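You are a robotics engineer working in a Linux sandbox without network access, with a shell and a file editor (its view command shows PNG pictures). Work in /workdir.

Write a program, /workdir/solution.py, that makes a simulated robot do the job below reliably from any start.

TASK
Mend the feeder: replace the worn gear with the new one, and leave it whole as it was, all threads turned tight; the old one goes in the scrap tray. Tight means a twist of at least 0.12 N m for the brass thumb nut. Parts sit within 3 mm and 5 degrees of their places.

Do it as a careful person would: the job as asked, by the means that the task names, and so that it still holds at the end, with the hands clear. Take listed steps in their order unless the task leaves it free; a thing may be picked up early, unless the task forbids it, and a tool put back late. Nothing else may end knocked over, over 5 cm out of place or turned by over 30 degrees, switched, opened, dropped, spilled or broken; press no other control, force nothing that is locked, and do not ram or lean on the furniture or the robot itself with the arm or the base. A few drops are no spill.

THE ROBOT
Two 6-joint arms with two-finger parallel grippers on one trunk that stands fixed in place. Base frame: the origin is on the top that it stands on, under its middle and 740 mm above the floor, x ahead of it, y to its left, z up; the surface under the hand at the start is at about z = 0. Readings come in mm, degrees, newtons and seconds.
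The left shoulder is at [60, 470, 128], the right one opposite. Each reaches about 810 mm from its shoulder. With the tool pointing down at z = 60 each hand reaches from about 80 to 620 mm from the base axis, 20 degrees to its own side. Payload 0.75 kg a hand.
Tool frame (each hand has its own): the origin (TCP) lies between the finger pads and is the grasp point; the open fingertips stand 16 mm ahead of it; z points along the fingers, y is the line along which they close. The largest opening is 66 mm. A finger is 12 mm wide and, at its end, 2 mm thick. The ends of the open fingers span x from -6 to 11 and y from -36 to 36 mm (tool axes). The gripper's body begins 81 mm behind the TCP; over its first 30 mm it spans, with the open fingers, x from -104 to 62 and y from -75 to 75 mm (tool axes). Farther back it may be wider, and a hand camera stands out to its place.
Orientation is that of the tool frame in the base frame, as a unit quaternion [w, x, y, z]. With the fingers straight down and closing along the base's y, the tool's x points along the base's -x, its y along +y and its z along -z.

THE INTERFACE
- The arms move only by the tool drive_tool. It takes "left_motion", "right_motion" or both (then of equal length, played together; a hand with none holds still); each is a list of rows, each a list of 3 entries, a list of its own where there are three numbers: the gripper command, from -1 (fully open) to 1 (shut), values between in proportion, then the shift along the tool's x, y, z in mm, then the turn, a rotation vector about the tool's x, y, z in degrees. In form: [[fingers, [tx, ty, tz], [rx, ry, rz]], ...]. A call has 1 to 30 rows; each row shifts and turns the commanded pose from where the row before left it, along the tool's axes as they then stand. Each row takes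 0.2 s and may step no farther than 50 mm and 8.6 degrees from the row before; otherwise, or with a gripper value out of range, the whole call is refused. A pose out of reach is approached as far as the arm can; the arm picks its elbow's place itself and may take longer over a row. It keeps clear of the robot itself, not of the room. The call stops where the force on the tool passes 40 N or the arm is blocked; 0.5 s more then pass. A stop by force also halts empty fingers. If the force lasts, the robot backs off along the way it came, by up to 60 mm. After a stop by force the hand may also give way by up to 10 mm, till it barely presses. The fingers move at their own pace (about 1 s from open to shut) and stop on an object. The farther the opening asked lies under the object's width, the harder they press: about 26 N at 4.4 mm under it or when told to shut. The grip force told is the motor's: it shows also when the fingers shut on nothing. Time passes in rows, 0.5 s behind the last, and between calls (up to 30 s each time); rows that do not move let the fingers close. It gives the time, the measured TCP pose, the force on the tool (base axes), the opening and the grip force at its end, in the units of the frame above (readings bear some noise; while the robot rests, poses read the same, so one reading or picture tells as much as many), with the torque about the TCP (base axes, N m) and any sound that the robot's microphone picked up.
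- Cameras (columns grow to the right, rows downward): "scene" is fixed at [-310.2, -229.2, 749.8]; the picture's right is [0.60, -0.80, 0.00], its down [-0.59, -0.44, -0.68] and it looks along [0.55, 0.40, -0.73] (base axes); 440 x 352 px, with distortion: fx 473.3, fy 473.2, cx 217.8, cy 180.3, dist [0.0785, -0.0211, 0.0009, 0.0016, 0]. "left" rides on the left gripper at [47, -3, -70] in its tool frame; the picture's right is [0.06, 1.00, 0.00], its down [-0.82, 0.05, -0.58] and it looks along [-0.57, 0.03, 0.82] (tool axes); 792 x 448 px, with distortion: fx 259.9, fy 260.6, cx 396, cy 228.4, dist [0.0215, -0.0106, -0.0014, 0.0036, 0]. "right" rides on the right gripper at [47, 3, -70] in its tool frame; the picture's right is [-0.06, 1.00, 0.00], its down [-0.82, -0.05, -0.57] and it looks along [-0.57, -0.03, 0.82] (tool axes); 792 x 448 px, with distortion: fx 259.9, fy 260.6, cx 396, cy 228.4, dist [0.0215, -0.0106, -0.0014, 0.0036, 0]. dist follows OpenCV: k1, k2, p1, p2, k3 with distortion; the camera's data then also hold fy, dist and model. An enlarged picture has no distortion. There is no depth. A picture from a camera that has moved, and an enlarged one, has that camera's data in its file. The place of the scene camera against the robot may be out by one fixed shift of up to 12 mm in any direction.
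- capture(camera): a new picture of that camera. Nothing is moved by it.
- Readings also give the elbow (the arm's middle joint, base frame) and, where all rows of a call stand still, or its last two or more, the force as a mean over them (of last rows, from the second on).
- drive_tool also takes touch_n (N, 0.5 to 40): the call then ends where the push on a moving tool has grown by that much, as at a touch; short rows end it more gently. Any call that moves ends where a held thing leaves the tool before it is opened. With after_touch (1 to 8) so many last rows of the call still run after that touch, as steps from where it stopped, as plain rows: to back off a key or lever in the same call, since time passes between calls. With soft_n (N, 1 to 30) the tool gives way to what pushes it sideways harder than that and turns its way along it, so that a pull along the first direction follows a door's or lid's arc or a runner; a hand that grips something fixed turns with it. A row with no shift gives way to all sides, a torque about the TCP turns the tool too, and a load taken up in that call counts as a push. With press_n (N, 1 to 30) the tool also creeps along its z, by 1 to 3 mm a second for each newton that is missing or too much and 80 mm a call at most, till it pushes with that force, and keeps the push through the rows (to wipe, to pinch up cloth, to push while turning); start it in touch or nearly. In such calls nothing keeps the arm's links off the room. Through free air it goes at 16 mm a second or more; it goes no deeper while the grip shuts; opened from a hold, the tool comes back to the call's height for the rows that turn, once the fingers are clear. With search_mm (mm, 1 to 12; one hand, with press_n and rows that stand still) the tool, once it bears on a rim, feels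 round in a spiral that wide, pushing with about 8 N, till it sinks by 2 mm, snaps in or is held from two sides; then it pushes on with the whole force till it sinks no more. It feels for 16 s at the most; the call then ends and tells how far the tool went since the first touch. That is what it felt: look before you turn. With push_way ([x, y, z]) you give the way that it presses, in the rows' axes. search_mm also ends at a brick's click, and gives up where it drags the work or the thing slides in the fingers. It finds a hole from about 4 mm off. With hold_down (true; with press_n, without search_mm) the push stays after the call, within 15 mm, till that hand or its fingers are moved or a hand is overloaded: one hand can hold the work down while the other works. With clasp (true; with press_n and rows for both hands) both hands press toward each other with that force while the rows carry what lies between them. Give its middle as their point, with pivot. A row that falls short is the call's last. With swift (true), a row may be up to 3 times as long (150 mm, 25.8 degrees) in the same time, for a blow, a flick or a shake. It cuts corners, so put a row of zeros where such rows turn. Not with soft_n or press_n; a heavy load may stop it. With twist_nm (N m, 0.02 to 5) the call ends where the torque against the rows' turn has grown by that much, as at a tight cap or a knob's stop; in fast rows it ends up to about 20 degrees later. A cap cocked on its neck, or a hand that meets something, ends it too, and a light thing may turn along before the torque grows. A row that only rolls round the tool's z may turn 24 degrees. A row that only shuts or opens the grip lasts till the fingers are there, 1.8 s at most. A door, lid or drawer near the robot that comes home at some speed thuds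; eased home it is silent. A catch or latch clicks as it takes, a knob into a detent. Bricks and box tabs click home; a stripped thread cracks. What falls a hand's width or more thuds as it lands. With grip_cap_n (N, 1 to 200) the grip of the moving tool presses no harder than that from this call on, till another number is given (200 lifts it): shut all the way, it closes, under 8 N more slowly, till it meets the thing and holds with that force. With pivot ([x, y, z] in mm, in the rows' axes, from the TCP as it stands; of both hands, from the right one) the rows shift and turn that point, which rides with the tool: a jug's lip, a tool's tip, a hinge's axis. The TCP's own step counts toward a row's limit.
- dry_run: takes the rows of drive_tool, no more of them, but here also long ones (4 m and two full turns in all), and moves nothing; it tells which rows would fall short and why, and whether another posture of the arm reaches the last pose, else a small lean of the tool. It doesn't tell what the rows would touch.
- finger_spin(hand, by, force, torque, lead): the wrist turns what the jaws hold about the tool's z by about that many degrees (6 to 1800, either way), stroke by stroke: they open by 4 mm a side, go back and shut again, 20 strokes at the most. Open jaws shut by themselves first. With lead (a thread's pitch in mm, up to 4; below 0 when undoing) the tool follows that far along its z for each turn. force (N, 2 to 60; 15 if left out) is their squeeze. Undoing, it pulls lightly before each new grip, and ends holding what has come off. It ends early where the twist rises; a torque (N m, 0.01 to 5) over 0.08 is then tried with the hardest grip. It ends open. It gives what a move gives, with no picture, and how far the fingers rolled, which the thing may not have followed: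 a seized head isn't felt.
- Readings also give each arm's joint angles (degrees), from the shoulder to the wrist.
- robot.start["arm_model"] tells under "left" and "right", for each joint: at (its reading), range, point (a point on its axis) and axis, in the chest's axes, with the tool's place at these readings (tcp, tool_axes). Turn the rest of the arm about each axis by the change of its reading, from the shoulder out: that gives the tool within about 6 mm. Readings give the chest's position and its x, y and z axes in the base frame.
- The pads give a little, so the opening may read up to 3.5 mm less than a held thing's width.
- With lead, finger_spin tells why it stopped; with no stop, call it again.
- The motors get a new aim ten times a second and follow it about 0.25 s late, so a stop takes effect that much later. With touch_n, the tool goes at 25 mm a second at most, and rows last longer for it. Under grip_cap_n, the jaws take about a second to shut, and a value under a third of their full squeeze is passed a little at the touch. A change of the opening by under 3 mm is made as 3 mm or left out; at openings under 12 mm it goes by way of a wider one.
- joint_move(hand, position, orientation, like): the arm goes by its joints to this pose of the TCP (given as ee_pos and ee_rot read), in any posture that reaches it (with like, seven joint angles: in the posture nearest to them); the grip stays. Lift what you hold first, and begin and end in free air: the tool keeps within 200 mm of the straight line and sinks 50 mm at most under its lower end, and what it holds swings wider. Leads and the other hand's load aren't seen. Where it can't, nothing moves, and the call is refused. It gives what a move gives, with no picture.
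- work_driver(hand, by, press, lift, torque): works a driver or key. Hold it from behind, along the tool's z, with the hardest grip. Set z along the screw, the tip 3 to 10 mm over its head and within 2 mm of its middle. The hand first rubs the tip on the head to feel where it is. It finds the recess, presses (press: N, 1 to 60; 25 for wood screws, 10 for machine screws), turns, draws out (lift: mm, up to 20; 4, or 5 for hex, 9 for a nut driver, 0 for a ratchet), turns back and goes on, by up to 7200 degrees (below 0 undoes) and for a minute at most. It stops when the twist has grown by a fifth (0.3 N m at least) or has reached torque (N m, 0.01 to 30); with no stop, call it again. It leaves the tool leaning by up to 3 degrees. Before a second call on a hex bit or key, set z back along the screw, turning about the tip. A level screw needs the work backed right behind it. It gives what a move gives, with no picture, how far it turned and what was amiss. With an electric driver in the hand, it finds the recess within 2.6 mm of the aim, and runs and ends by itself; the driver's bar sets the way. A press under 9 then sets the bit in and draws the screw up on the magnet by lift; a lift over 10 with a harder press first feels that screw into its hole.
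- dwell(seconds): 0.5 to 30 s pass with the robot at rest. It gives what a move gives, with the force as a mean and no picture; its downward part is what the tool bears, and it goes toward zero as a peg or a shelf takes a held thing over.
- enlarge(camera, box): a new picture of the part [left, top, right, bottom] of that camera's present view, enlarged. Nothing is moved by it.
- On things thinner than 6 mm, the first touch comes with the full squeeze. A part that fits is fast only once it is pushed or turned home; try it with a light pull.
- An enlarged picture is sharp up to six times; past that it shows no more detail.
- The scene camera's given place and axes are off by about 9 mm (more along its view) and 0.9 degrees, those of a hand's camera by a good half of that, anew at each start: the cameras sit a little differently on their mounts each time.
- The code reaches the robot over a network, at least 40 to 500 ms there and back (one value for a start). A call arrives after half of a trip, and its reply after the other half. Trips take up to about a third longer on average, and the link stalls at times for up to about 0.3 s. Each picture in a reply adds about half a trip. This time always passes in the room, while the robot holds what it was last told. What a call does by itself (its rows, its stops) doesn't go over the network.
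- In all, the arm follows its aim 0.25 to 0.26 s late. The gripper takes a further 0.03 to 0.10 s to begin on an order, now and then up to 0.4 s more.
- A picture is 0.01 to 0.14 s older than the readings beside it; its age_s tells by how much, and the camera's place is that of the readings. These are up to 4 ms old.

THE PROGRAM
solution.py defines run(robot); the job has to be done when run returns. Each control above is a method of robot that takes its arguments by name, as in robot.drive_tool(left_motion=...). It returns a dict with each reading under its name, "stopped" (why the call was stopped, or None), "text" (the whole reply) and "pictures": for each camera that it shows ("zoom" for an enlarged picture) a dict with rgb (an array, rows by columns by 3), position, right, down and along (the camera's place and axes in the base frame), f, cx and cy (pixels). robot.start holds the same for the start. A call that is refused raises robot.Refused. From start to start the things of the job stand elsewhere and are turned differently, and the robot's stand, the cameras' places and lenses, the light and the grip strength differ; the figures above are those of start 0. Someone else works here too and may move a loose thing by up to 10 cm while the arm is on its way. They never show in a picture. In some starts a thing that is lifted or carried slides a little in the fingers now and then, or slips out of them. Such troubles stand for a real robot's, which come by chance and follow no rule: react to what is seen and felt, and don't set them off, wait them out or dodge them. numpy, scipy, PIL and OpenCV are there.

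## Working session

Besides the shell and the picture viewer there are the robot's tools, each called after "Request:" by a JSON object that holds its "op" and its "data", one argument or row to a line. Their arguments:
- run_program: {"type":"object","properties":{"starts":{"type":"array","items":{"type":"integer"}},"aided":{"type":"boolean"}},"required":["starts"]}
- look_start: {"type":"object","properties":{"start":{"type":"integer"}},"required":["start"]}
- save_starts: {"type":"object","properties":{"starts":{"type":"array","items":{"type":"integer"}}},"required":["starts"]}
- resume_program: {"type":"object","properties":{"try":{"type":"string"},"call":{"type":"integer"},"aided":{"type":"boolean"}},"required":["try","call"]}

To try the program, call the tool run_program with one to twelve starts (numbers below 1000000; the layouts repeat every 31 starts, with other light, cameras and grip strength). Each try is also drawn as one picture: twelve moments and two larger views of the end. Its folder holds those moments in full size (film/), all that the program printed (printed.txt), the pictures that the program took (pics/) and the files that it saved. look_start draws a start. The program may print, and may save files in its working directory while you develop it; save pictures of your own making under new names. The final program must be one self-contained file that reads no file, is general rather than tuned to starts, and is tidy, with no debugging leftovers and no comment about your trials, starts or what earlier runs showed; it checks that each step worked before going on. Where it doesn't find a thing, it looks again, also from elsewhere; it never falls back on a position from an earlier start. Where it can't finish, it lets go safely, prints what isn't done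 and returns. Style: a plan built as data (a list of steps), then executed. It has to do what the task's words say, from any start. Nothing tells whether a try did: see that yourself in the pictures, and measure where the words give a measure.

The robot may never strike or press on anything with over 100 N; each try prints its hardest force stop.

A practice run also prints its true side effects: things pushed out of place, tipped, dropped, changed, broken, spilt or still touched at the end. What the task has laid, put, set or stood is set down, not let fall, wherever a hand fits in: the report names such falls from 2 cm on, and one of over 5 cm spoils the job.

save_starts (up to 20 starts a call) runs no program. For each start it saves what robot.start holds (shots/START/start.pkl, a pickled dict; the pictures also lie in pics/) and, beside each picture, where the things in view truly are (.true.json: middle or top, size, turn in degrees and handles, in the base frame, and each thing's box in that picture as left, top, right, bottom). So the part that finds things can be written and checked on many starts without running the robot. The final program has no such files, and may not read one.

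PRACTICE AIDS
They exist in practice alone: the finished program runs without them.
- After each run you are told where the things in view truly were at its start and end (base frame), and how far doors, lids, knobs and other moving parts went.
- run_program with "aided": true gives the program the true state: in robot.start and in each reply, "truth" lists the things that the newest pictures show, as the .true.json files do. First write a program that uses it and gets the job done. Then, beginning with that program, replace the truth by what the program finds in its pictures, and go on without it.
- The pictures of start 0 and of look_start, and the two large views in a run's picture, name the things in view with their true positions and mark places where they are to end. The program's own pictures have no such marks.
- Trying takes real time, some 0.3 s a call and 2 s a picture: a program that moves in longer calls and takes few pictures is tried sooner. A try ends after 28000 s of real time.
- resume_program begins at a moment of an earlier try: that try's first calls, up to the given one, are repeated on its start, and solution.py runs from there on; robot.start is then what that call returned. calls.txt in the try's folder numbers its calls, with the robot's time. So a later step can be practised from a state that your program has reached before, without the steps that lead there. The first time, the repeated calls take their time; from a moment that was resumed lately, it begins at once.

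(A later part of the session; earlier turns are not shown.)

```bash
cd /workdir; cat src/g_job.py | head -520
```

```text
# ---------------------------------------------------------------- the steps of the job

THREAD = 5.5                        # turns, and mm, from a nut's seat to the end of its thread
NUT_OPENING = 29.5
TIGHT = 0.12 + 0.08                 # N m as read: the twist asked for and the wrist's own friction
FIRM = 0.26                         # N m as read: where the tightening stops
ASKEW = 15.0                        # degrees by which the feeder may stay turned
ASIDES = [(0, 0)] * 3 + [(0.8, 0), (-0.8, 0), (0, 0), (0, 0.7), (0, -0.7), (1.5, 0), (-1.5, 0)]


class Job(Bench):

    def calibrate(self):
        """Learn where each camera sits on its hand and how much the joints stick."""
        for arm in self.arms:
            self.unfold(arm)
        for arm in self.arms:
            for yaw in (0, -60, 60, 120):
                self.travel(arm, shift(150, 170 * arm.sign, OVERVIEW) @ turn(z=yaw * arm.sign) @ DOWN)
                if calibrate_camera(arm):
                    break
            else:
                raise Trouble(f"the {arm.side} camera does not show the fingers")
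            arm.measure_friction()

    def survey(self):
        """Find the feeder, the tray, the new gear and the bare parts of the table."""
        if not self.found:
            self.find(self.feeder)
        for arm in self.arms:
            if self.watch(arm, self.feeder.centre[:3, 3], 130):
                self.look_at_feeder(arm, 50)
        self.redraw_chart()
        self.find(self.tray, fresh=False)
        self.find(self.things["new gear"], fresh=False)

    # ---- taking up and setting down

    def close_in(self, arm, goal, **tolerances):
        if norm(arm.settle(goal, **tolerances)[:3]) > 8:
            raise Trouble(f"something is in the {arm.side} hand's way")

    def approach(self, arm, target, goal):
        """Come to 20 mm short of goal(), measuring the target's place on the way."""
        self.travel(arm, arm.short_of(goal(), 60))
        self.look_at(arm, target, 25)
        arm.move(arm.short_of(goal(), 24), speed=8)
        self.close_in(arm, arm.short_of(goal(), 20), across=1.5, along=4, tries=3)
        self.look_at(arm, target, 0 if target is self.feeder else 6)

    def best_grip(self, arm, thing):
        """The least awkward way for an arm to take a thing, as (cost, grip, opening, release)."""
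        pose, seated = thing.pose, thing.on is self.feeder
        options = []
        for grip in thing.grips(pose) if thing.rest_in(pose).angle == 0 else ():
            later = self.cost(arm, self.feeder.pose @ thing.seat @ grip) if thing.period else 0
            options.append((min(later, 300), grip, thing.pinch + (12 if seated else 16), None))
        for grip, width, release in () if seated else thing.makeshifts(pose):
            tipped = release @ inv(grip)
            askew = min(lean(tipped) + 0.5 * thing.falls_to(tipped).angle, 195) + 0.3 * lean(pose @ grip @ DOWN)
            options.append((100 + askew + 400 * (arm is thing.cramped), grip, width + 11, release))
        best = np.inf, None, None, None
        for cost, grip, opening, release in sorted(options, key=lambda option: option[0]):
            tool = pose @ grip
            if cost < best[0]:
                cost += self.cost(arm, tool) + 50 * sum(
                    abs(tool[:3, 1] @ failed[:3, 1]) > 0.77 and lean(inv(tool) @ failed) < 10
                    for failed in thing.failed_grips if apart(tool, failed) < 20)
            if cost < best[0] and not seated:
                cost += 25 * max(0, 7 - self.finger_room(thing, tool, opening))
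            if cost < best[0]:
                best = cost, grip, opening, release
        return best

    def best_arm(self, thing, handicaps):
        costs = {arm: self.best_grip(arm, thing)[0] + min(handicaps[arm], 1000) for arm in self.arms}
        arm = min(costs, key=lambda arm: costs[arm] + 0.2 * norm(thing.pose[:2, 3] - arm.shoulder[:2]))
        if not np.isfinite(costs[arm]):
            raise Trouble(f"no arm reaches the {thing.name}")
        return arm

    def seize(self, arm, thing):
        """Shut the fingers on a thing where it is. Gives the pose aimed at, the grip and the release."""
        seated = thing.on is self.feeder
        _, grip, opening, release = self.best_grip(arm, thing)
        goal = lambda: (thing.pose if seated else thing.trued(thing.pose)) @ grip
        DEBUG("  grip cost", _, "slant", lean(goal() @ DOWN), "rest", thing.rest_in(thing.pose).angle, "to", release is not None and lean(release @ inv(grip)), "room", self.finger_room(thing, goal(), opening))
        thing.failed_grips.append(goal())
        arm.grip(opening)
        self.approach(arm, thing.on or thing, goal)
        self.close_in(arm, goal() @ shift(z=-17), across=1.2, along=4, tries=4)
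        arm.move(goal(), speed=4)
        miss = arm.settle(goal(), across=1.0, along=1.5)
        DEBUG("  take", thing.name, miss, arm.push)
        if norm(miss[:2]) > (2.5 if release is None else 4.5) or abs(miss[2]) > 4:
            raise Trouble(f"the fingers do not get round the {thing.name}")
        arm.grip(0)
        DEBUG("  opening", arm.opening)
        if arm.opening < EMPTY or release is None and abs(arm.opening - thing.pinch) > 2.5:
            raise Lost(thing, "is not between the fingers")
        if release is None and apart(arm.pose, goal()) > 7:
            raise Trouble(f"the fingers slide along the {thing.name} as they shut")
        return goal(), grip, release

    def take(self, arm, thing):
        """Grip a thing and lift it clear."""
        height = thing.peg + 8 if thing.on is self.feeder else 6
        if thing.on is None and apart(thing.centre, self.feeder.pose) < 75:
            height = max(height, FEEDER.corners[:, 2].max() - thing.spot[2])
        self.note_held(arm, thing, *self.seize(arm, thing))
        arm.rise(height, speed=3)
        self.lift_off(arm)

    def note_held(self, arm, thing, goal, grip, release=None):
        """Reckon how a thing sits in fingers that were meant to shut at the goal."""
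        if not thing.period and release is None:
            grip = thing.grip @ shift(*(grip[:3, :3].T @ (grip - thing.grip)[:3, 3]))
        x, _, z = (inv(arm.pose) @ goal)[:3, 3]
        thing.on, thing.local, arm.held = arm, shift(x, 0, z) @ inv(grip), thing
        thing.release, thing.farther, thing.failed_grips, thing.board = release, 0.0, [], np.zeros((0, 3))

    def lift_off(self, arm):
        arm.move(arm.short_of(arm.pose, 20 if arm.held.release is None else 50), speed=8)
        if arm.held.release is None and not self.look_in_hand(arm):
            raise Trouble(f"the {arm.held.name} does not sit well in the fingers")

    def let_go(self, arm, on, opening):
        """Open the fingers, draw them off and see where the thing stays."""
        thing = arm.held
        arm.ease()
        thing.put(on, thing.pose)
        arm.grip(opening)
        arm.move(arm.pose @ shift(z=-22), speed=5)
        if on:
            self.look_at_feeder(arm)
        if thing.release is None:
            self.look_at(arm, thing, 5)
        elif not self.confirm(thing, thing.pose):
            raise Lost(thing)

    def set_down(self, arm, place):
        """Stand the held thing on what is at this place."""
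        thing = arm.held
        if thing.release is None:
            self.look_in_hand(arm)
        goal = place @ thing.stance @ inv(thing.local)
        arm.move(shift(z=14) @ goal, speed=10)
        arm.settle(shift(z=8) @ goal, across=3, along=4, tries=2)
        if not arm.lower(arm.pose[2, 3] - goal[2, 3] + 15):
            raise Trouble(f"nothing bears the {thing.name}")
        DEBUG("  down", thing.name, thing.spot, lean(thing.pose))
        self.let_go(arm, None, arm.opening + 16)

    def park(self, arm, arms):
        """Stand the held thing on a bare part of the table, after a fresh look at it."""
        thing = arm.held
        for _ in range(4):
            place = self.free_place(thing, arms)
            if place is None and thing.release is not None:     # leave it, as it lies, for the other arm to tip back
                hands = [rest.pose @ inv(thing.local) for rest in thing.stable]
                thing.release, thing.cramped, arms = min(hands, key=lambda hand: lean(hand @ DOWN)), arm, self.arms
                place = self.free_place(thing, arms)
            if place is None:
                break
            tool = place @ thing.stance @ inv(thing.local)
            self.travel(arm, arm.above(plumb(tool), 70))
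            shot = Shot.of(arm, apply(place @ thing.stance, thing.shape.corners), 30)
            self.chart.note(shot, self.scenery(shot))
            DEBUG("  room", self.room_for(thing, place[None])[0], KEEP(shot, None, None))
            if self.room_for(thing, place[None])[0] > 0:
                return self.set_down(arm, place)
        self.overlook()
        self.redraw_chart()
        raise Trouble(f"there is no free place for the {thing.name}")

    def hold(self, thing, target):
        """Get a thing upright into a hand that reaches the target with it, by way of the table if need be."""
        fitness = {arm: self.reach(arm, thing, target) for arm in self.arms}
        able = [arm for arm in self.arms if np.isfinite(fitness[arm])]
        if not able:
            raise Trouble(f"no arm reaches the place for the {thing.name}")
        for _ in range(7):
            if thing.on is self.feeder and thing.shape is NUT:
                self.unscrew(thing)
            elif thing.on not in self.arms:
                self.take(self.best_arm(thing, fitness), thing)
            if thing.on in able and thing.release is None:
                return thing.on
            self.park(thing.on, self.arms if thing.release is None else [thing.on])
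        raise Trouble(f"the {thing.name} cannot be got into the right hand")

    def reach(self, arm, thing, pose):
        return min(self.cost(arm, pose @ grip) for grip in thing.grips(pose))

    def set_aside(self, thing):
        if thing.on is not None or apart(thing.centre, self.feeder.pose) < 75:
            arm = self.hold(thing, self.feeder.pose @ thing.seat)
            self.park(arm, [arm])

    def scrap(self, thing):
        floor = lambda: level(self.tray.pose, 4)
        if not self.in_tray(thing):
            arm = self.hold(thing, floor())
            spin = min(range(0, 360, 30), key=lambda spin: self.cost(arm, floor() @ turn(z=spin) @ inv(thing.local)))
            self.travel(arm, arm.above(floor() @ turn(z=spin) @ inv(thing.local), 130))
            self.look_at(arm, self.tray, 25)
            arm.move(shift(z=45) @ floor() @ turn(z=spin) @ inv(thing.local), speed=20)
            self.set_down(arm, floor() @ turn(z=spin))
            self.look_at(arm, self.tray, 5)
        if not self.in_tray(thing):
            raise Trouble(f"the {thing.name} is not in the tray")

    # ---- putting parts on their pegs

    def offset(self, thing, spin=0):
        """How far a part is from its seat."""
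        return twist(inv(self.feeder.pose @ thing.seat @ turn(z=spin)) @ thing.pose)

    def over_seat(self, thing, spin, height):
        """The pose of the hand that holds a part so high over its seat."""
        return self.feeder.pose @ thing.seat @ turn(z=spin) @ shift(z=height) @ inv(thing.local)

    def touch_peg(self, arm, spin, aside):
        """Aim the held part's bore at its peg and lower it lightly. Gives its height over the seat."""
        thing = arm.held
        self.look_in_hand(arm)
        bore = thing.local[:3, 3]
        goal = lambda: self.over_seat(thing, spin, thing.peg + 3) @ shift(*aside)
        arm.move(shift(z=1.5) @ goal(), speed=4)
        for _ in range(3):
            arm.settle(goal(), bore, across=0.45, along=1.5, tilt=0.8, tries=6)
            self.look_at_feeder(arm)
            miss = arm.gap(goal() @ shift(*bore), arm.pose @ shift(*bore))
            DEBUG("  aim", aside, miss)
            if norm(miss[:2]) < 0.6 and miss[2] > -2.5:
                break
        if not arm.lower(self.offset(thing)[2] - thing.peg + 4, force=4, step=1.5):
            arm.lower(max(12, thing.peg + 2), force=6)
        self.look_at_feeder(arm)
        self.look_in_hand(arm)
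        DEBUG("  landed", self.offset(thing, spin), arm.push, TRUTH(arm))
        return self.offset(thing)[2]

    def rests_on_peg(self, arm):
        """The peg's height tells the held part's distance from the camera better than its size does."""
        thing = arm.held
        seen = inv(arm.eye) @ thing.pose
        slope = (arm.eye @ recede(seen, thing, 1) - thing.pose)[2, 3]
        farther = np.clip(thing.farther + (thing.peg - self.offset(thing)[2]) / slope, -4, 4)
        thing.put(arm, arm.eye @ recede(seen, thing, farther - thing.farther))
        thing.farther = farther
        DEBUG("  felt", farther, self.offset(thing))

    def fit(self, thing):
        """Slide a part down its peg and leave it on its seat."""
        if thing.on is not self.feeder or not self.sits_home(thing):
            arm = self.hold(thing, self.feeder.pose @ thing.seat)
            spin = min(range(0, 360, thing.period or 180), key=lambda spin:
                       self.cost(arm, self.over_seat(thing, spin, 0)) + 0.2 * spin * bool(thing.period))
            self.approach(arm, self.feeder, lambda: self.over_seat(thing, spin, thing.peg))
            for aside in ASIDES:
                height = self.touch_peg(arm, spin, aside)
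                if height < 3 and norm(self.offset(thing)[:2]) < 3:
                    break
                if height > thing.peg - 3.5:
                    self.rests_on_peg(arm)
                arm.ease()
                arm.rise(thing.peg + 4 - height, speed=3)
            else:
                raise Trouble(f"the {thing.name} does not go onto its peg")
            self.let_go(arm, self.feeder, thing.pinch + 12)
            if not self.sits_home(thing):
                raise Trouble(f"the {thing.name} does not sit in its place")
        thing.local = thing.seat

    def sits_home(self, thing):
        off = inv(thing.seat) @ thing.local
        DEBUG("  seated", twist(off))
        askew = abs(wrap(heading(off), thing.period)) if thing.period else 0
        return norm(off[:3, 3]) < (2.2 if thing.period else 3) and lean(off) < 4 and askew < 4

    # ---- the nuts

    def sector(self, arm, nut):
        """The widest turn of the hand round a stud, as the headings at its anticlockwise and clockwise ends."""
        stud = (self.feeder.pose @ nut.seat)[:3, 3]
        natural = np.degrees(np.arctan2(*(stud - arm.shoulder)[1::-1]))
        best = run = []
        for yaw in natural + np.arange(-150, 151, 10):
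            tool = shift(*stud) @ turn(z=yaw) @ nut.grip
            x, y, _ = apply(tool, HAND).T
            run = run + [yaw] if np.hypot(x, y).min() > min(40, norm(stud[:2]) - 82) else []
            best = max(best, run, key=len)
        return best[-1], best[0]

    def set_height(self, nut, height):
        nut.on, nut.local = self.feeder, nut.seat @ shift(z=np.clip(height, 0, THREAD))

    def gauge(self, arm, nut):
        """See where the feeder stands and how high a nut is on its stud."""
        reckoned = nut.local
        self.look_at(arm, nut, 5, self.look_at_feeder(arm))
        off, nut.local = self.offset(nut), reckoned
        DEBUG("  nut at", off, "reckoned", self.offset(nut)[2], TRUTH(arm))
        if norm(off[:2]) > 3:
            raise Lost(nut, "is not on its stud")
        if abs(off[2] - self.offset(nut)[2]) > 1.2:
            self.set_height(nut, off[2])
        return off[2]

    def wrench_pose(self, nut, yaw):
        """The hand on a nut, with the fingertips high enough to pass the cover's knob."""
        return shift(*nut.pose[:3, 3]) @ shift(z=max(0, 2.5 - self.offset(nut)[2])) @ turn(z=yaw) @ nut.grip

    def reach_nut(self, arm, nut, yaw):
        """Bring the open fingers round a nut on its stud."""
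        arm.grip(NUT_OPENING)
        self.approach(arm, self.feeder, lambda: self.wrench_pose(nut, yaw))
        self.close_in(arm, shift(z=15) @ self.wrench_pose(nut, yaw), across=1.2, along=4, tries=4)
        arm.move(self.wrench_pose(nut, yaw), speed=4)

    def grip_nut(self, arm, nut, yaw):
        self.gauge(arm, nut)
        if apart(arm.pose, self.wrench_pose(nut, yaw)) > 6:
            raise Trouble(f"the fingers have left the {nut.name}")
        arm.settle(self.wrench_pose(nut, yaw), across=0.7, along=1.5, tilt=0.9, tries=7)
        arm.grip(0)
        DEBUG("  grip", arm.gap(self.wrench_pose(nut, yaw), arm.pose), arm.opening)
        if abs(arm.opening - nut.pinch) > 2.5:
            raise Trouble(f"the fingers missed the {nut.name}")

    def turn_back(self, arm, wrist):
        """Let go of a nut and roll the wrist back to this reading for the next stroke."""
        arm.grip(NUT_OPENING)
        for _ in range(4):
            if (inv(self.feeder.pose) @ arm.pose)[2, 3] - FINGERTIP < 94:
                arm.rise(2)
        arm.roll(arm.sign * (arm.joints[5] - wrist))

    def caught(self, arm):
        """Pull lightly at the held nut to learn whether the thread holds it."""
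        nut, height, pushes = arm.held, arm.pose[2, 3], [0.0]
        for _ in range(16):
            arm.nod(-1.5)
            pushes.append(arm.push)
            DEBUG("    pull", arm.pose[2, 3] - height, arm.push)
            if arm.pose[2, 3] > height + 3.5 or np.mean(pushes[-2:]) < -9:
                break
        self.look_at_feeder(arm)
        self.look_in_hand(arm)
        DEBUG("  pulled", self.offset(nut), arm.push, TRUTH(arm))
        arm.ease()
        return self.offset(nut)[2] < nut.peg + 0.7

    def unscrew(self, nut):
        """Turn a nut off its stud and lift it clear."""
        if nut.on is not self.feeder:
            return
        arm = self.nearest_arm(nut.pose)
        last, first = self.sector(arm, nut)
        self.reach_nut(arm, nut, first)
        for _ in range(int((THREAD + 3) * 360 / (last - first))):
            self.grip_nut(arm, nut, first)
            wrist = arm.joints[5]
            arm.roll(first - last)
            height = self.offset(nut)[2] + (last - first) / 360
            self.set_height(nut, height)
            if height > THREAD + 0.15:
                self.note_held(arm, nut, self.wrench_pose(nut, last), nut.grip)
                if not self.caught(arm):
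                    arm.rise(8, speed=4)
                    return self.lift_off(arm)
                self.set_height(nut, THREAD)
            self.turn_back(arm, wrist)
        raise Trouble(f"the {nut.name} does not come off")

    def start_nut(self, nut):
        """Set a nut on its stud and turn it until the thread holds it."""
        arm = self.hold(nut, self.feeder.pose @ nut.seat)
        first, last = self.sector(arm, nut)
        spin = first - heading(self.feeder.pose)
        self.approach(arm, self.feeder, lambda: self.over_seat(nut, spin, nut.peg))
        for aside in ASIDES:
            self.touch_peg(arm, spin, aside)
            if norm(self.offset(nut)[:2]) > 1.3:
                self.rests_on_peg(arm)
                arm.ease()
                arm.rise(4, speed=3)
                continue
            wrist = arm.joints[5]
            arm.roll(first - last, 12)
            if self.caught(arm):
                self.set_height(nut, THREAD - (first - last) / 360)
                return self.turn_back(arm, wrist)
            arm.rise(3, speed=3)
            arm.roll(last - first)
        raise Trouble(f"the {nut.name} does not catch its thread")

    def wrench(self, arm):
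        """Turn on in small steps. Gives the greatest twist, as the mean of two readings in a row."""
        greatest = 0.0
        for _ in range(14):
            before = -arm.torque
            arm.roll(2)
            DEBUG("    tight", arm.joints[5], arm.torque)
            greatest = max(greatest, (before - arm.torque) / 2)
            if greatest > FIRM:
                break
        return greatest

    def screw_down(self, nut):
        """Run a nut down its stud and turn it tight."""
        if nut.on is not self.feeder:
            self.start_nut(nut)
        arm = min(self.arms, key=lambda arm: apart(arm.pose, nut.pose))
        if apart(arm.pose, nut.pose) > 5 or arm.pose[2, 3] > nut.pose[2, 3] + 30:
            arm = self.nearest_arm(nut.pose)
            self.reach_nut(arm, nut, self.sector(arm, nut)[0])
        first, last = self.sector(arm, nut)
        sweep = first - last - 30
        for _ in range(int((THREAD + 3) * 360 / sweep)):
            self.grip_nut(arm, nut, first)
            height, wrist = self.offset(nut)[2], arm.joints[5]
            stopped = arm.roll(sweep, 24 if height > sweep / 360 + 0.6 else 8, twist_nm=0.08)
            tight = stopped and self.wrench(arm) > TIGHT
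            self.set_height(nut, height - abs(arm.joints[5] - wrist) / 360)
            DEBUG("  stroke", abs(arm.joints[5] - wrist), arm.torque, arm.push, self.offset(nut)[2])
            if tight:
                arm.grip(NUT_OPENING)
                arm.rise(16, speed=5)
                if self.gauge(arm, nut) > 1.5:
                    raise Trouble(f"the {nut.name} sticks before it is down")
                return self.set_height(nut, 0)
            self.turn_back(arm, wrist)
        if self.gauge(arm, nut) > 1.5:
            self.unscrew(nut)
        raise Trouble(f"the {nut.name} does not get tight")

    def straighten(self, handle):
        """Turn the feeder back by a fast part if it has gone round with the nuts."""
        feeder = self.feeder
        angle = heading(inv(feeder.found_at) @ feeder.pose)
        if abs(angle) > ASKEW:
            arm = self.best_arm(handle, dict.fromkeys(self.arms, 0))
            self.seize(arm, handle)
            arm.roll(angle, 4)
            feeder.local = feeder.pose @ turn(z=-angle)
            arm.grip(handle.pinch + 12)
            arm.rise(25, speed=5)
            self.look_at_feeder(arm, 20)
            if abs(heading(inv(feeder.found_at) @ feeder.pose)) > ASKEW:
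                raise Trouble("the feeder stands askew")

    # ---- carrying out the plan

    def withdraw(self):
        for arm in self.arms:
            self.go_home(arm)

    def back_off(self, arm):
        """Get a hand out of whatever it is in. It keeps what it holds, but for a nut on its stud."""
        thing = arm.held
        if thing and thing.shape is NUT and self.found and norm(self.offset(thing)[:2]) < 2 and \
                self.offset(thing)[2] < thing.peg:
            self.set_height(thing, THREAD)
            arm.held = None
        if arm.held is None:
            arm.grip(min(WIDEST, arm.opening + 8) if arm.asked == 0 else arm.asked)
        if arm.pose[2, 3] < TRAVEL - 10:
            arm.move(arm.short_of(arm.pose, 35), speed=4)

    def carry_out(self, action, *names):
        """Do one step, looking for what gets lost and trying again. Gives the last trouble if it fails."""
        trouble, lost = None, []
        for self.retries in range(6):
            try:
                for arm in self.arms if trouble else ():
                    self.back_off(arm)
                while lost:
                    self.find(lost[-1])
                    lost.pop()
                return action(self, *(self.things[name] for name in names))
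            except self.troubles as error:
                print(f"Trouble: {error}.")
                trouble = error
                if isinstance(error, Lost) and error.thing not in lost:
                    lost.append(error.thing)
        return trouble

    def give_up(self):
        """Set down what the hands hold and draw them clear, as far as that can be done."""
        for arm in self.arms:
            for action in (self.back_off, lambda arm: arm.held and self.park(arm, [arm]), self.go_home):
                try:
                    action(arm)
                except self.troubles as error:
                    print(f"Trouble: {error}.")


PLAN = [
    (Job.calibrate,),
    (Job.survey,),
    (Job.unscrew, "first nut"),
    (Job.set_aside, "first nut"),
    (Job.unscrew, "second nut"),
    (Job.set_aside, "second nut"),
    (Job.set_aside, "cover"),
    (Job.set_aside, "lever"),
    (Job.scrap, "worn gear"),
    (Job.fit, "new gear"),
    (Job.fit, "lever"),
    (Job.fit, "cover"),
    (Job.start_nut, "first nut"),
    (Job.screw_down, "first nut"),
    (Job.start_nut, "second nut"),
    (Job.screw_down, "second nut"),
    (Job.straighten, "cover"),
    (Job.withdraw,),
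```

```bash
cd /workdir; cat src/f_bench.py; tail -15 src/g_job.py
```

```text
# ---------------------------------------------------------------- getting about and looking

TRAVEL = 165.0                      # height of the TCP on its ways
OVERVIEW = 300.0
OVERVIEW_PLACES = [(30, 250), (190, 290), (150, 100)]
PERCHES = [(x, y, 58) for x in (-26, 0, 26) for y in (-16, 16)] + [(x, 0, 86) for x in (-28, 0, 28)]
PROPS = [(0, 0, 58), (65, 0, 5), (-65, 0, 5), (0, 50, 5), (0, -50, 5)]      # where a long part may lean on the feeder
SLOPE = 0.36                        # how far a standing leaflet leans back for each mm of height


class Bench:
    """Both arms, the things on the table, and the ways between them."""

    def __init__(self, robot):
        self.arms = [Arm(robot, side) for side in ("left", "right")]
        self.things = {thing.name: thing for thing in make_things()}
        self.feeder, self.tray = self.things["feeder"], self.things["scrap tray"]
        for thing in self.things.values():
            if thing.seat is not None and thing.name != "new gear":
                thing.on, thing.local = self.feeder, thing.seat
        self.chart, self.shots, self.assemblies = Chart(), [], {}
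        self.retries = 0                # of the present step; each looks from a little elsewhere
        self.troubles = Trouble, robot.Refused, np.linalg.LinAlgError

    def placed(self):
        return [t for t in self.things.values() if t.local is not None and (t.on is not self.feeder or self.found)]

    @property
    def found(self):
        return self.feeder.local is not None

    # ---- ways

    def front(self, y):
        """The x of whatever stands on the table beyond the feeder, as the leaflet may."""
        feeder = self.feeder.pose if self.feeder.found_at is None else self.feeder.found_at
        return self.chart.front(y, feeder[0, 3] + 85)

    def beyond(self, pose):
        return self.found and pose[0, 3] > self.front(pose[1, 3])

    def clearance(self, tool):
        """How far the hand's body stays from the table, the mast, the arms' bases, the feeder and the leaflet."""
        x, y, z = apply(tool, HAND).T
        posts = [(0, 0, 22, 1000), (0, 0, 52, 70)]
        posts += [(*arm.shoulder[:2], radius, top) for arm in self.arms for radius, top in ((125, 45), (80, 200))]
        gaps = [z + 15, x + SLOPE * z + 60]
        if self.found:
            gaps.append(self.front(y) + SLOPE * z - x)
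            if tool[2, 3] < 60:
                gaps.append(np.full(len(x), self.assembly().distance(apply(inv(self.feeder.pose) @ tool, HAND))))
        gaps += [np.maximum(np.hypot(x - px, y - py) - radius, z - top) for px, py, radius, top in posts]
        return float(np.min(gaps))

    def finger_room(self, thing, tool, opening):
        """How far the open fingers stay from all else on their last way to a loose thing."""
        points = np.vstack([apply(tool @ shift(z=-back), finger_points(opening)) for back in (0, 25, 50)])
        shapes = {self.feeder: self.assembly(), self.tray: TRAY_WALLS}
        gaps = [shapes.get(other, other.shape).distance(apply(inv(other.pose), points))
                for other in self.placed() if other.on is None and other is not thing]
        low = points[points[:, 2] < thing.spot[2] + BOARD_HEIGHT + 2]
        board = cdist(low[:, :2], apply(thing.pose, thing.board)[:, :2]).min(1, initial=np.inf)
        table = points[:, 2].min() - min(thing.spot[2], BOARD_HEIGHT) + 7
        return min(*gaps, table, board.min(initial=np.inf) - 0.3 * (board < 1.5).sum())

    def in_tray(self, thing):
        return thing.on is None and np.abs((inv(self.tray.pose) @ thing.centre)[:3, 3] / [48, 38, 22]).max() < 1

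    def cost(self, arm, tool):
        """How awkward a pose is for an arm; infinite if it cannot come down to it from above."""
        joints = arm.posture(tool)
        if joints is None or arm.posture(shift(z=max(0, 140 - tool[2, 3])) @ tool) is None:
            return np.inf
        cramped = 10 * max(0, joints[2] - 152) + 0.05 * abs(joints[5]) + max(0, abs(joints[5]) - 150)
        return 3 * max(0, 22 - self.clearance(tool)) + cramped

    def travel(self, arm, goal):
        """Up, across round the mast, and down to the goal; the other arm makes way first."""
        for other in self.arms:
            if other is not arm and other.sign * other.pose[1, 3] < 370:
                self.go_home(other)
        self.cross(arm, goal)

    def squeeze(self, arm, tool):
        """By how much a hand on its way, with what it holds, comes too near the mast or the leaflet."""
        load = [apply(arm.held.local, arm.held.shape.corners)] if arm.held else []
        x, y, z = apply(tool, np.vstack([HAND, *load])).T
        leaflet = (self.front(y) + SLOPE * z - x).min() if self.found else np.inf
        return 2 * max(0, 34 - np.hypot(x, y).min()) + max(0, 15 - leaflet)

    def cross(self, arm, goal):
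        ends = [arm.above(T, TRAVEL - T[2, 3]) for T in (arm.pose, goal)]
        first, last = (T if arm.posture(plumb(T)) is None else plumb(T) for T in ends)
        x, y, z = (first[:3, 3] + last[:3, 3]) / 2
        vias = [(max(x, out), arm.sign * max(arm.sign * y, 60), z) for out in (170, 220)]
        vias += [(170, T[1, 3], z) for T in (first, last)]
        least, best = np.inf, None
        for way in [[]] + [[frame(via, T[:3, :3]) for T in (first, last)] for via in vias]:
            route = [ends[0], first, *way, last, ends[1], goal]
            try:
                path = arm.line(route, 35)
            except Unreachable:
                continue
            squeeze = sum(self.squeeze(arm, arm.forward(joints + arm.bias)[0]) for joints in path)
            if squeeze + 0.1 * len(path) < least:
                least, best = squeeze + 0.1 * len(path), route
            if not squeeze:
                break
        if best is None:
            raise Unreachable(f"the {arm.side} arm has no way to a place")
        DEBUG("    route", least, len(best), goal[:3, 3]) if least > 8 else 0
        arm.move(*best, speed=35)

    def go_home(self, arm):
        self.cross(arm, shift(200, 400 * arm.sign, OVERVIEW) @ DOWN)

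    def unfold(self, arm):
        """Rise over the leaflet, leaning the tool outward where the reach is short, and go home."""
        pose = arm.pose
        outward = unit(np.cross(pose[:3, 3] - arm.shoulder, [0, 0, 1]))
        raised = [shift(*pose[:2, 3], max(pose[2, 3], OVERVIEW)) @ turn(*(outward * angle)) @ frame(rot=pose[:3, :3])
                  for angle in range(0, 60, 5)]
        arm.move(next((goal for goal in raised if arm.posture(goal) is not None), pose))
        arm.move(shift(200, 400 * arm.sign, OVERVIEW) @ DOWN)

    def hidden(self, eye, point):
        """How many of eight points round a point beside the feeder are hidden by it."""
        if not self.found or point[2] > 30:
            return 0
        eye, *points = apply(inv(self.feeder.pose), [eye[:3, 3], *(point + np.c_[circle(12, n=8), np.full(8, 8)])])
        return (self.assembly().hit(eye, points - eye)[0] < 1).sum()

    def watch(self, arm, point, height, side=(0, 0, 0)):
        """Go where the hand's camera sees this point from that much above it, and aslant if a side is given."""
        options = []
        height += 8 * self.retries
        for yaw in range(12 * self.retries % 30, 360, 30):
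            for back in (0.2, 0.35, 0.5, 0.7):
                tool = shift(*point) @ turn(z=yaw) @ shift(-back * (height + 70) + 47, 0, height) @ DOWN
                eye = tool @ arm.camera
                poor = 40 * back + 10 * self.hidden(eye, point) - 120 * unit(eye[:3, 3] - point) @ side
                if not any(side) or self.clearance(tool) > 8:
                    options.append((self.cost(arm, tool) + poor, tool))
        for cost, tool in sorted(options, key=lambda option: option[0])[:6]:
            if np.isfinite(cost):
                with suppress(Unreachable):
                    self.travel(arm, tool)
                    return True
        return False

    def nearest_arm(self, pose):
        return min(self.arms, key=lambda arm: norm(pose[:2, 3] - arm.shoulder[:2]))

    # ---- looking

    def assembly(self):
        """The feeder with the parts that are on it, as one shape."""
        parts = tuple(thing for thing in self.things.values() if thing.on is self.feeder)
        if parts not in self.assemblies:
            self.assemblies[parts] = joined([(FEEDER, np.eye(4))] + [(part.shape, part.seat) for part in parts])
        return self.assemblies[parts]

    def scenery(self, shot, leave_out=()):
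        """The fingers and the known things as (shape, pose) in a shot's frame; the hollow tray is a backdrop."""
        world, tool = inv(shot.eye), inv(shot.arm.camera)
        scenery = [(shot.fingers, tool)]
        for thing in self.placed():
            if thing not in leave_out and thing.on is shot.arm:
                scenery.append((thing.shape, tool @ thing.local))
            elif thing not in leave_out and thing.on not in self.arms:
                scenery.append((thing.shape, world @ thing.pose @ shift(z=-26 * (thing is self.tray))))
        return scenery

    def search_feeder(self, shot, guess, slack):
        """The feeder's pose in a shot, from a guess that may be off by slack (mm) and by several degrees."""
        parts = [thing for thing in self.things.values() if thing.on is self.feeder]
        others, deck = self.scenery(shot, [self.feeder, *parts]), shift(z=60)
        best, middles = (guess, 0.0), [guess]
        for tilts in ([(0, 0)], circle(4, n=4), circle(8, n=8)):
            guesses = [middle @ deck @ turn(x, y, yaw) @ inv(deck)
                       for middle in middles for x, y in tilts for yaw in range(-8, 9, 4)]
            fit = shot.view.locate(self.assembly(), guesses, slack, [10, 10, 10, 5, 5, 8], others, deck, 3)
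            best = max(best, fit, key=lambda fit: fit[1])
            if best[1] > 0.7:
                break
            middles = [guess, frame(best[0][:3, 3], guess[:3, :3])]
        return best[0]

    def look_at_feeder(self, arm, slack=0.0):
        """Measure where the feeder stands; it may be off by slack (mm)."""
        feeder, was = self.feeder, self.feeder.local
        shot = Shot.of(arm, apply(was, FEEDER.corners), slack + 3)
        seen = inv(arm.eye) @ level(was, 0)
        if slack:
            seen = self.search_feeder(shot, seen, slack)
            feeder.local = arm.eye @ seen
        seen, share, covariance = shot.view.fit(FEEDER, seen, [5, 5, 3, 1.5, 1.5, 3], self.scenery(shot, [feeder]),
                                                about=shift(z=60))
        DEBUG("  feeder", slack, share, twist(inv(was) @ arm.eye @ seen), "at", (arm.eye @ seen)[:3, 3], KEEP(shot, feeder, seen))
        feeder.local = was
        if share < (0.55 if slack else 0.72):
            if slack:
                raise Lost(feeder)
            return self.look_at_feeder(arm, 20)
        learn_bias(arm, seen, covariance)
        feeder.local = arm.eye @ seen
        return shot

    def look_at(self, arm, thing, slack, shot=None):
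        """Measure where a thing stands; it may be off by slack (mm)."""
        if thing is self.feeder:
            return self.look_at_feeder(arm, slack)
        shot = shot or Shot.of(arm, apply(thing.pose, thing.shape.corners), slack + 3)
        angles = np.linspace(-0.5, 0.5, 5) * slack if thing.period or 20 < lean(thing.pose) < 160 else [0]
        about = inv(thing.pose) @ shift(*thing.centre[:3, 3])
        guesses = [inv(arm.eye) @ thing.pose @ about @ turn(z=angle) @ inv(about) for angle in angles]
        terms = [5, 5, 5, 1, 1, 5], self.scenery(shot, [thing]), about
        seen, share, _ = sharpen(shot.view, thing.shape, shot.view.locate(thing.shape, guesses, slack, *terms), *terms)
        DEBUG("  " + thing.name, slack, share, twist(inv(thing.pose) @ arm.eye @ seen), "at", (arm.eye @ seen)[:3, 3], KEEP(shot, thing, seen))
        if share < (0.6 if slack > 10 else 0.4):
            raise Lost(thing)
        if not thing.period:
            seen = seen @ turn(z=-heading(inv(thing.pose) @ arm.eye @ seen))
        thing.put(thing.on, arm.eye @ seen)
        return shot

    def look_in_hand(self, arm):
        """Measure how the held thing sits between the fingers."""
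        thing = arm.held
        shot = Shot.of(arm, apply(thing.pose, thing.shape.corners), 6)
        pads = inv(thing.local) @ shift(z=12)
        guess, spread, others = inv(arm.camera) @ thing.local, [2, 0.4, 2, 0.7, 3, 0.7], self.scenery(shot, [thing])
        guess = recede(guess, thing, -thing.farther)
        fit = shot.view.fit(thing.shape, guess, spread, others, (20, 12, 8, 5, 3, 2.5), about=pads)
        if fit[1] < 0.7:
            guesses = [guess @ pads @ turn(y=angle) @ inv(pads) for angle in range(-20, 21, 5)]
            fit = max(fit, shot.view.locate(thing.shape, guesses, 6, spread, others, pads), key=lambda fit: fit[1])
        seen, share, _ = sharpen(shot.view, thing.shape, fit, spread, others, pads)
        if not thing.period:
            seen = seen @ turn(z=-heading(inv(guess) @ seen))
        seen = recede(seen, thing, thing.farther)
        DEBUG("  in hand", thing.name, share, twist(shift(z=-12) @ arm.camera @ seen @ pads), KEEP(shot, thing, seen))
        if share > 0.35:
            thing.local = arm.camera @ seen
        return share > 0.35

    def overlook(self, offset=(0, 0)):
        """Take pictures of the whole work area from above."""
        self.shots = []
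        for arm in self.arms:
            for x, y in np.add(OVERVIEW_PLACES, offset):
                self.travel(arm, shift(x, y * arm.sign, OVERVIEW) @ DOWN)
                if not arm.held and arm.asked < WIDEST:
                    arm.grip(WIDEST)
                self.shots.append(Shot(arm, [198, 0, 594, 224]))
                DEBUG("  overview", KEEP(self.shots[-1], None, None))
            arm.table_tint = commonest_tint([shot for shot in self.shots if shot.arm is arm])

    def match(self, shot, thing, spot, slack, rest, tilt=3, yaw=0.0, keep=1):
        """How well a picture shows the thing lying so near a spot, how much of its outline agrees, and its pose."""
        shape = self.assembly() if thing is self.feeder else thing.shape
        others = self.scenery(shot, [thing] + [part for part in self.things.values() if part.on is thing])
        view, about = shot.view, inv(rest.pose) @ shift(*rest.centre)
        period = 360 if rest.angle % 180 else thing.period
        yaws = yaw + np.arange(0, period or 1, 12 if thing.period else 20)
        for slack, keep in ((slack, keep), (0.15 * thing.radius + 2, 1)):
            guesses = [inv(shot.eye) @ shift(*spot) @ turn(z=yaw) @ rest.pose for yaw in yaws]
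            seen, share, _ = view.locate(shape, guesses, slack, [10, 10, 10, tilt, tilt, 8], others, about, keep)
            spot = shot.ground(view.project(apply(seen, thing.middle)), spot[2] + rest.centre[2]) - rest.centre
            yaws = heading(shot.eye @ seen @ inv(rest.pose)) + np.array([-6, 0, 6] if period else [0])
        shown, whole = (view.outline(shape, seen, hiding)[3].sum() for hiding in (others, ()))
        seen_part = view.inside(view.project(apply(seen, shape.corners))).mean() * min(1, 1.5 * shown / (whole + 1))
        if shape is LEVER:                      # its slim outline may fit along any straight edge
            share *= min(1, shot.colour_share(thing, seen, others) / 0.6)
        return share * seen_part ** 0.5, (2 * share - 1) * shown, shot.eye @ seen

    def likeliest(self, thing, matches):
        """The best matches as (score, pose); those beyond the bare table, where the leaflet stands, come last."""
        best = []
        for score, _, pose in sorted(matches, key=lambda match: -match[0]):
            if score > 0.55 and (thing is self.feeder or all(apart(pose, better) > 25 for _, better in best)):
                DEBUG("  sighting", thing.name, score, pose[:3, 3], heading(pose), lean(pose))
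                best.append((score, pose))
        return sorted(best[:5], key=lambda sighting: self.beyond(sighting[1]))

    def sightings(self, thing, rests):
        """Poses in which the overview pictures may show a thing."""
        known = [other for other in self.placed() if other not in (thing, self.tray)]
        matches = []
        for shot in self.shots:
            eye = shot.eye[:3, 3]
            for x, y, z in shot.spots(thing)[:3 if thing.colour else 20]:
                sight = unit([x, y, z] - eye)
                hidden = any(norm(np.cross(other.centre[:3, 3] - eye, sight)) < min(other.radius + 6, 30)
                             for other in known)
                if not (hidden and thing.seat is not None):
                    matches += [self.match(shot, thing, (x, y, 0), 0.7 * thing.radius + 4, rest) for rest in rests]
            shot.view.coarse.clear()
        return self.likeliest(thing, matches)

    def sightings_at_feeder(self, thing, rests, spots, slack):
        """Poses in which a part may lie loose near these spots of the feeder."""
        thing.local = None
        arm = self.nearest_arm(self.feeder.pose)
        if not (rests and self.watch(arm, self.feeder.centre[:3, 3], 170)):
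            return []
        self.look_at_feeder(arm, 25)
        shot = Shot.of(arm, apply(self.feeder.pose, FEEDER.corners), slack + 10)
        DEBUG("  at feeder", KEEP(shot, None, None))
        return self.likeliest(thing, [self.match(shot, thing, spot, slack, rest, 12)
                                      for spot in apply(self.feeder.pose, spots) for rest in rests])

    def odd_sightings(self, thing):
        """Poses near which a long part may lean on something."""
        if not thing.colour:
            return self.sightings_at_feeder(thing, thing.tumbles, PROPS, 45)
        poses = [shift(x, y) @ thing.distinct[0].pose for shot in self.shots for x, y, _ in shot.spots(thing)]
        return self.likeliest(thing, [(0.6, 0, pose) for pose in poses if not self.beyond(pose)])

    def candidates(self, thing):
        """Poses in which a thing may lie; the doubtful ones wait until all ways of lying have been tried."""
        searches = [lambda: self.sightings(thing, thing.distinct[:1])]
        if thing.seat is not None:
            searches += [lambda: self.sightings(thing, thing.distinct[1:]),
                         lambda: self.sightings_at_feeder(thing, thing.distinct, PERCHES, 18),
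                         lambda: self.odd_sightings(thing)]
        doubtful = []
        for score, pose in (sighting for search in searches for sighting in search()):
            at_feeder = thing.seat is not None and apart(pose @ shift(*thing.middle), self.feeder.pose) < 100
            if score < (0.9 if at_feeder else 0.7 if thing.long else 0):
                doubtful.append((score, pose))
            else:
                yield pose
        yield from (pose for _, pose in sorted(doubtful, key=lambda sighting: -sighting[0]))

    def refit(self, shot, thing, poses, tilt, keep=2):
        """The best fit to a picture from about these poses, with the length of outline that it bears out."""
        others, guesses = self.scenery(shot, [thing]), [inv(shot.eye) @ pose for pose in poses]
        seen, share, _ = shot.view.locate(thing.shape, guesses, 15, [5, 5, 5, tilt, tilt, tilt], others,
                                          shift(*thing.middle), keep)
        return shot.eye @ seen, (2 * share - 1) * shot.view.outline(thing.shape, seen, others)[3].sum()

    def cross_check(self, arm, thing, shot, rivals):
        """A long part may have one outline in several poses. Gives the one that also fits from both sides."""
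        across = unit(np.cross(thing.pose[:3, :3] @ thing.long_axis, [0, 0, 1]))
        shots = [shot] + [Shot.of(arm, [thing.centre[:3, 3]], thing.radius + 35)
                          for side in (across, -across) if self.watch(arm, thing.centre[:3, 3], 130, side)]
        for poses in carve(thing, shots) if thing.colour and len(shots) > 1 else ():
            for first, shot in enumerate(shots):
                pose, _ = self.refit(shot, thing, poses, 8, 3)
                for other in np.roll(shots, -first - 1):
                    pose, _ = self.refit(other, thing, [pose], 5)
                rivals.append(pose)
        totals = [sum(self.refit(shot, thing, [pose], 3)[1] for shot in shots) for pose in rivals]
        DEBUG("  cross", np.array(sorted([(round(t), round(lean(r))) for t, r in zip(totals, rivals)])[::-1][:8]).ravel(), len(rivals), [KEEP(shot, thing, inv(shot.eye) @ rivals[np.argmax(totals)]) for shot in shots[1:] if rivals])
        if max(totals, default=0) < 60 * len(shots):
            raise Lost(thing)
        return rivals[np.argmax(totals)]

    def identify(self, arm, thing, slack):
        """Tell how a loose thing lies; it may be off by slack (mm)."""
        shot = Shot.of(arm, [thing.centre[:3, 3]], thing.radius + slack)
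        tilt = 12 if thing.spot[2] > 30 else 8 if thing.long else 3         # it may lean on something
        yaw = heading(thing.pose @ inv(thing.rest_in(thing.pose).pose))
        matches = [self.match(shot, thing, thing.spot, reach, rest, tilt, yaw, 3)
                   for rest in thing.distinct for reach in (slack, slack / 3)]
        matches += [self.match(shot, thing, thing.spot, slack / 2, rest, 12, yaw, 2) for rest in thing.tumbles]
        score, most, pose = max(matches, key=lambda match: (match[0] > 0.55, match[1]))
        DEBUG("  identify", thing.name, np.array([m[:2] for m in sorted(matches,key=lambda m:-m[1])[:6]]).T.ravel(), pose[:3, 3], lean(pose), KEEP(shot, thing, inv(arm.eye) @ pose))
        if score > (0.75 if self.beyond(pose) else 0.55):
            thing.put(None, thing.trued(pose))
        elif self.beyond(thing.pose) or not thing.colour:
            raise Lost(thing)
        if thing.long:
            rivals = [pose for score, length, pose in matches if score > 0.55 and length > 0.6 * most and
                      apply(pose, thing.shape.corners)[:, 2].min() > -9]
            thing.put(None, thing.trued(self.cross_check(arm, thing, shot, rivals)))
        else:
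            self.look_at(arm, thing, 3, shot)

    def confirm(self, thing, pose):
        """Go and look from two distances whether the thing lies about there; a drawing of it does not agree."""
        thing.put(None, pose)
        arm = self.nearest_arm(pose)
        try:
            if not self.watch(arm, thing.centre[:3, 3], 150):
                return False
            self.look_at_feeder(arm, 40) if thing is self.feeder else self.identify(arm, thing, 36)
            if thing.seat is None:
                return True
            before, ceiling = thing.centre, 100 if apart(thing.centre, self.feeder.pose) < 70 else 20
            if not (-10 < thing.spot[2] < ceiling + 6 and self.watch(arm, before[:3, 3], 100)):
                return False
            shot = self.look_at(arm, thing, 10)
        except Lost:
            return False
        agrees = norm((thing.centre - before)[:3, 3]) < 8 and -10 < thing.spot[2] < ceiling
        if thing.mark:
            thing.put(None, arm.eye @ right_way_up(shot.view, thing, inv(arm.eye) @ thing.pose))
        thing.board = shot.board_beside(thing)
        return agrees

    def on_its_peg(self, thing):
        """Go and look whether a part that was last known over its peg is on it."""
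        if thing.seat is None or thing.local is None or apart(thing.pose, self.feeder.pose @ thing.seat) > 12:
            return False
        arm, seat = self.nearest_arm(thing.pose), self.feeder.pose @ thing.seat
        thing.on, thing.local = None, None
        if not self.watch(arm, seat[:3, 3], 90):
            return False
        self.look_at_feeder(arm, 25)
        thing.on, thing.local = self.feeder, thing.seat
        try:
            self.look_at(arm, thing, 12)
        except Lost:
            return False
        return apart(thing.local, thing.seat) < 4

    def find(self, thing, fresh=True):
        """Look for a thing all over the work area, and again from other places."""
        if self.on_its_peg(thing):
            return
        was = np.eye(4) if thing.local is None else thing.pose
        for offset in ((0, 0), (40, -40), (-30, 40)):
            thing.on, thing.local = None, None
            if fresh or any(offset):
                self.overlook(offset)
            if any(self.confirm(thing, pose) for pose in self.candidates(thing)):
                if thing.period == 180 and lean(thing.pose) < 20 and (inv(was) @ thing.pose)[0, 0] < 0:
                    thing.local = thing.pose @ turn(z=180)
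                thing.found_at = thing.pose
                return self.redraw_chart()
        thing.local = None
        raise Trouble(f"the {thing.name} cannot be found")

    def redraw_chart(self):
        for shot in self.shots:
            self.chart.note(shot, self.scenery(shot))
        self.chart.low = self.chart.bare.copy()
        for thing in (thing for thing in self.placed() if thing.on is None):
            off = np.abs(apply(inv(thing.centre), self.chart.points))
            self.chart.low |= (off < np.ptp(thing.shape.corners, axis=0) / 2 + 18).all(-1)

    def room_for(self, thing, poses):
        """For each pose on the table, how far the bare top reaches round the held thing and the open fingers."""
        taken = [apply(other.pose, np.vstack([other.shape.points[::7], other.middle + np.c_[circle(24), np.zeros(32)]]))
                 for other in self.placed() if other.on is None]
        hand = apply(thing.stance @ inv(thing.local), np.vstack([rim(-9, 9, -24, 24, 0), HAND]))
        footprint = np.vstack([apply(thing.stance, thing.shape.points), hand[hand[:, 2] < 30]])
        room, gaps = self.chart.room(np.vstack(taken)), np.inf
        for point in np.unique(np.round(footprint[:, :2] / 3), axis=0) * 3:
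            gaps = np.minimum(gaps, room[self.chart.cells(poses[:, :2, :2] @ point + poses[:, :2, 3])])
        return gaps

    def regrip(self, thing, place):
        """How awkward it will be to tip the held thing farther back from this place."""
        rest = thing.falls_to(thing.stance)
        pose = place @ level(thing.stance @ inv(rest.pose), 0) @ rest.pose
        return min((self.cost(thing.on, pose @ grip) for grip, release in rest.grips
                    if thing.falls_to(release @ inv(grip)).angle < rest.angle), default=0)

    def free_place(self, thing, arms):
        """A bare place on the table for the held thing where all these arms reach it, or None."""
        grid = [point for point in self.chart.points[::3, ::3].reshape(-1, 3)
                if all(190 < norm(point[:2] - arm.shoulder[:2]) < 545 for arm in arms)]
        spins = [turn(z=yaw)[:3, :3] for yaw in range(0, 360, 30)]
        poses = np.array([frame(point, spin) for spin in spins for point in grid])
        gaps = self.room_for(thing, poses)
        poses, gaps = poses[gaps > 5], gaps[gaps > 5]
        distances = np.linalg.norm(poses[:, :3, 3] - self.feeder.pose[:3, 3], axis=1)
        awkward = 2 * (20 - gaps).clip(0) + (115 - distances).clip(0) + 0.04 * distances
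        awkward += 0.15 * (np.abs(poses[:, 0, 3] - 165) - 55).clip(0)    # away from the table's edge and the leaflet
        for arm in arms:
            awkward += 0.2 * (260 - np.linalg.norm(poses[:, :2, 3] - arm.shoulder[:2], axis=1)).clip(0)
        least, best = np.inf, None
        for index in np.argsort(awkward):
            tool = poses[index] @ thing.stance @ inv(thing.local)
            if awkward[index] < least and self.clearance(tool) > 5:
                cost = awkward[index] + self.cost(thing.on, tool)
                cost += min(40, self.regrip(thing, poses[index])) if cost < least else 0
                least, best = (cost, poses[index]) if cost < least else (least, best)
        DEBUG("  place", thing.name, least, best is not None and (best[:2, 3], heading(best)))
        return best
    (Job.start_nut, "second nut"),
    (Job.screw_down, "second nut"),
    (Job.straighten, "cover"),
    (Job.withdraw,),
]


def run(robot):
    job = Job(robot)
    for index, step in enumerate(PLAN):
        if job.carry_out(*step):
            job.give_up()
            print("Not done:", "; ".join(" ".join([action.__name__, *names]) for action, *names in PLAN[index:]))
            return
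    print("The feeder is mended.")
```

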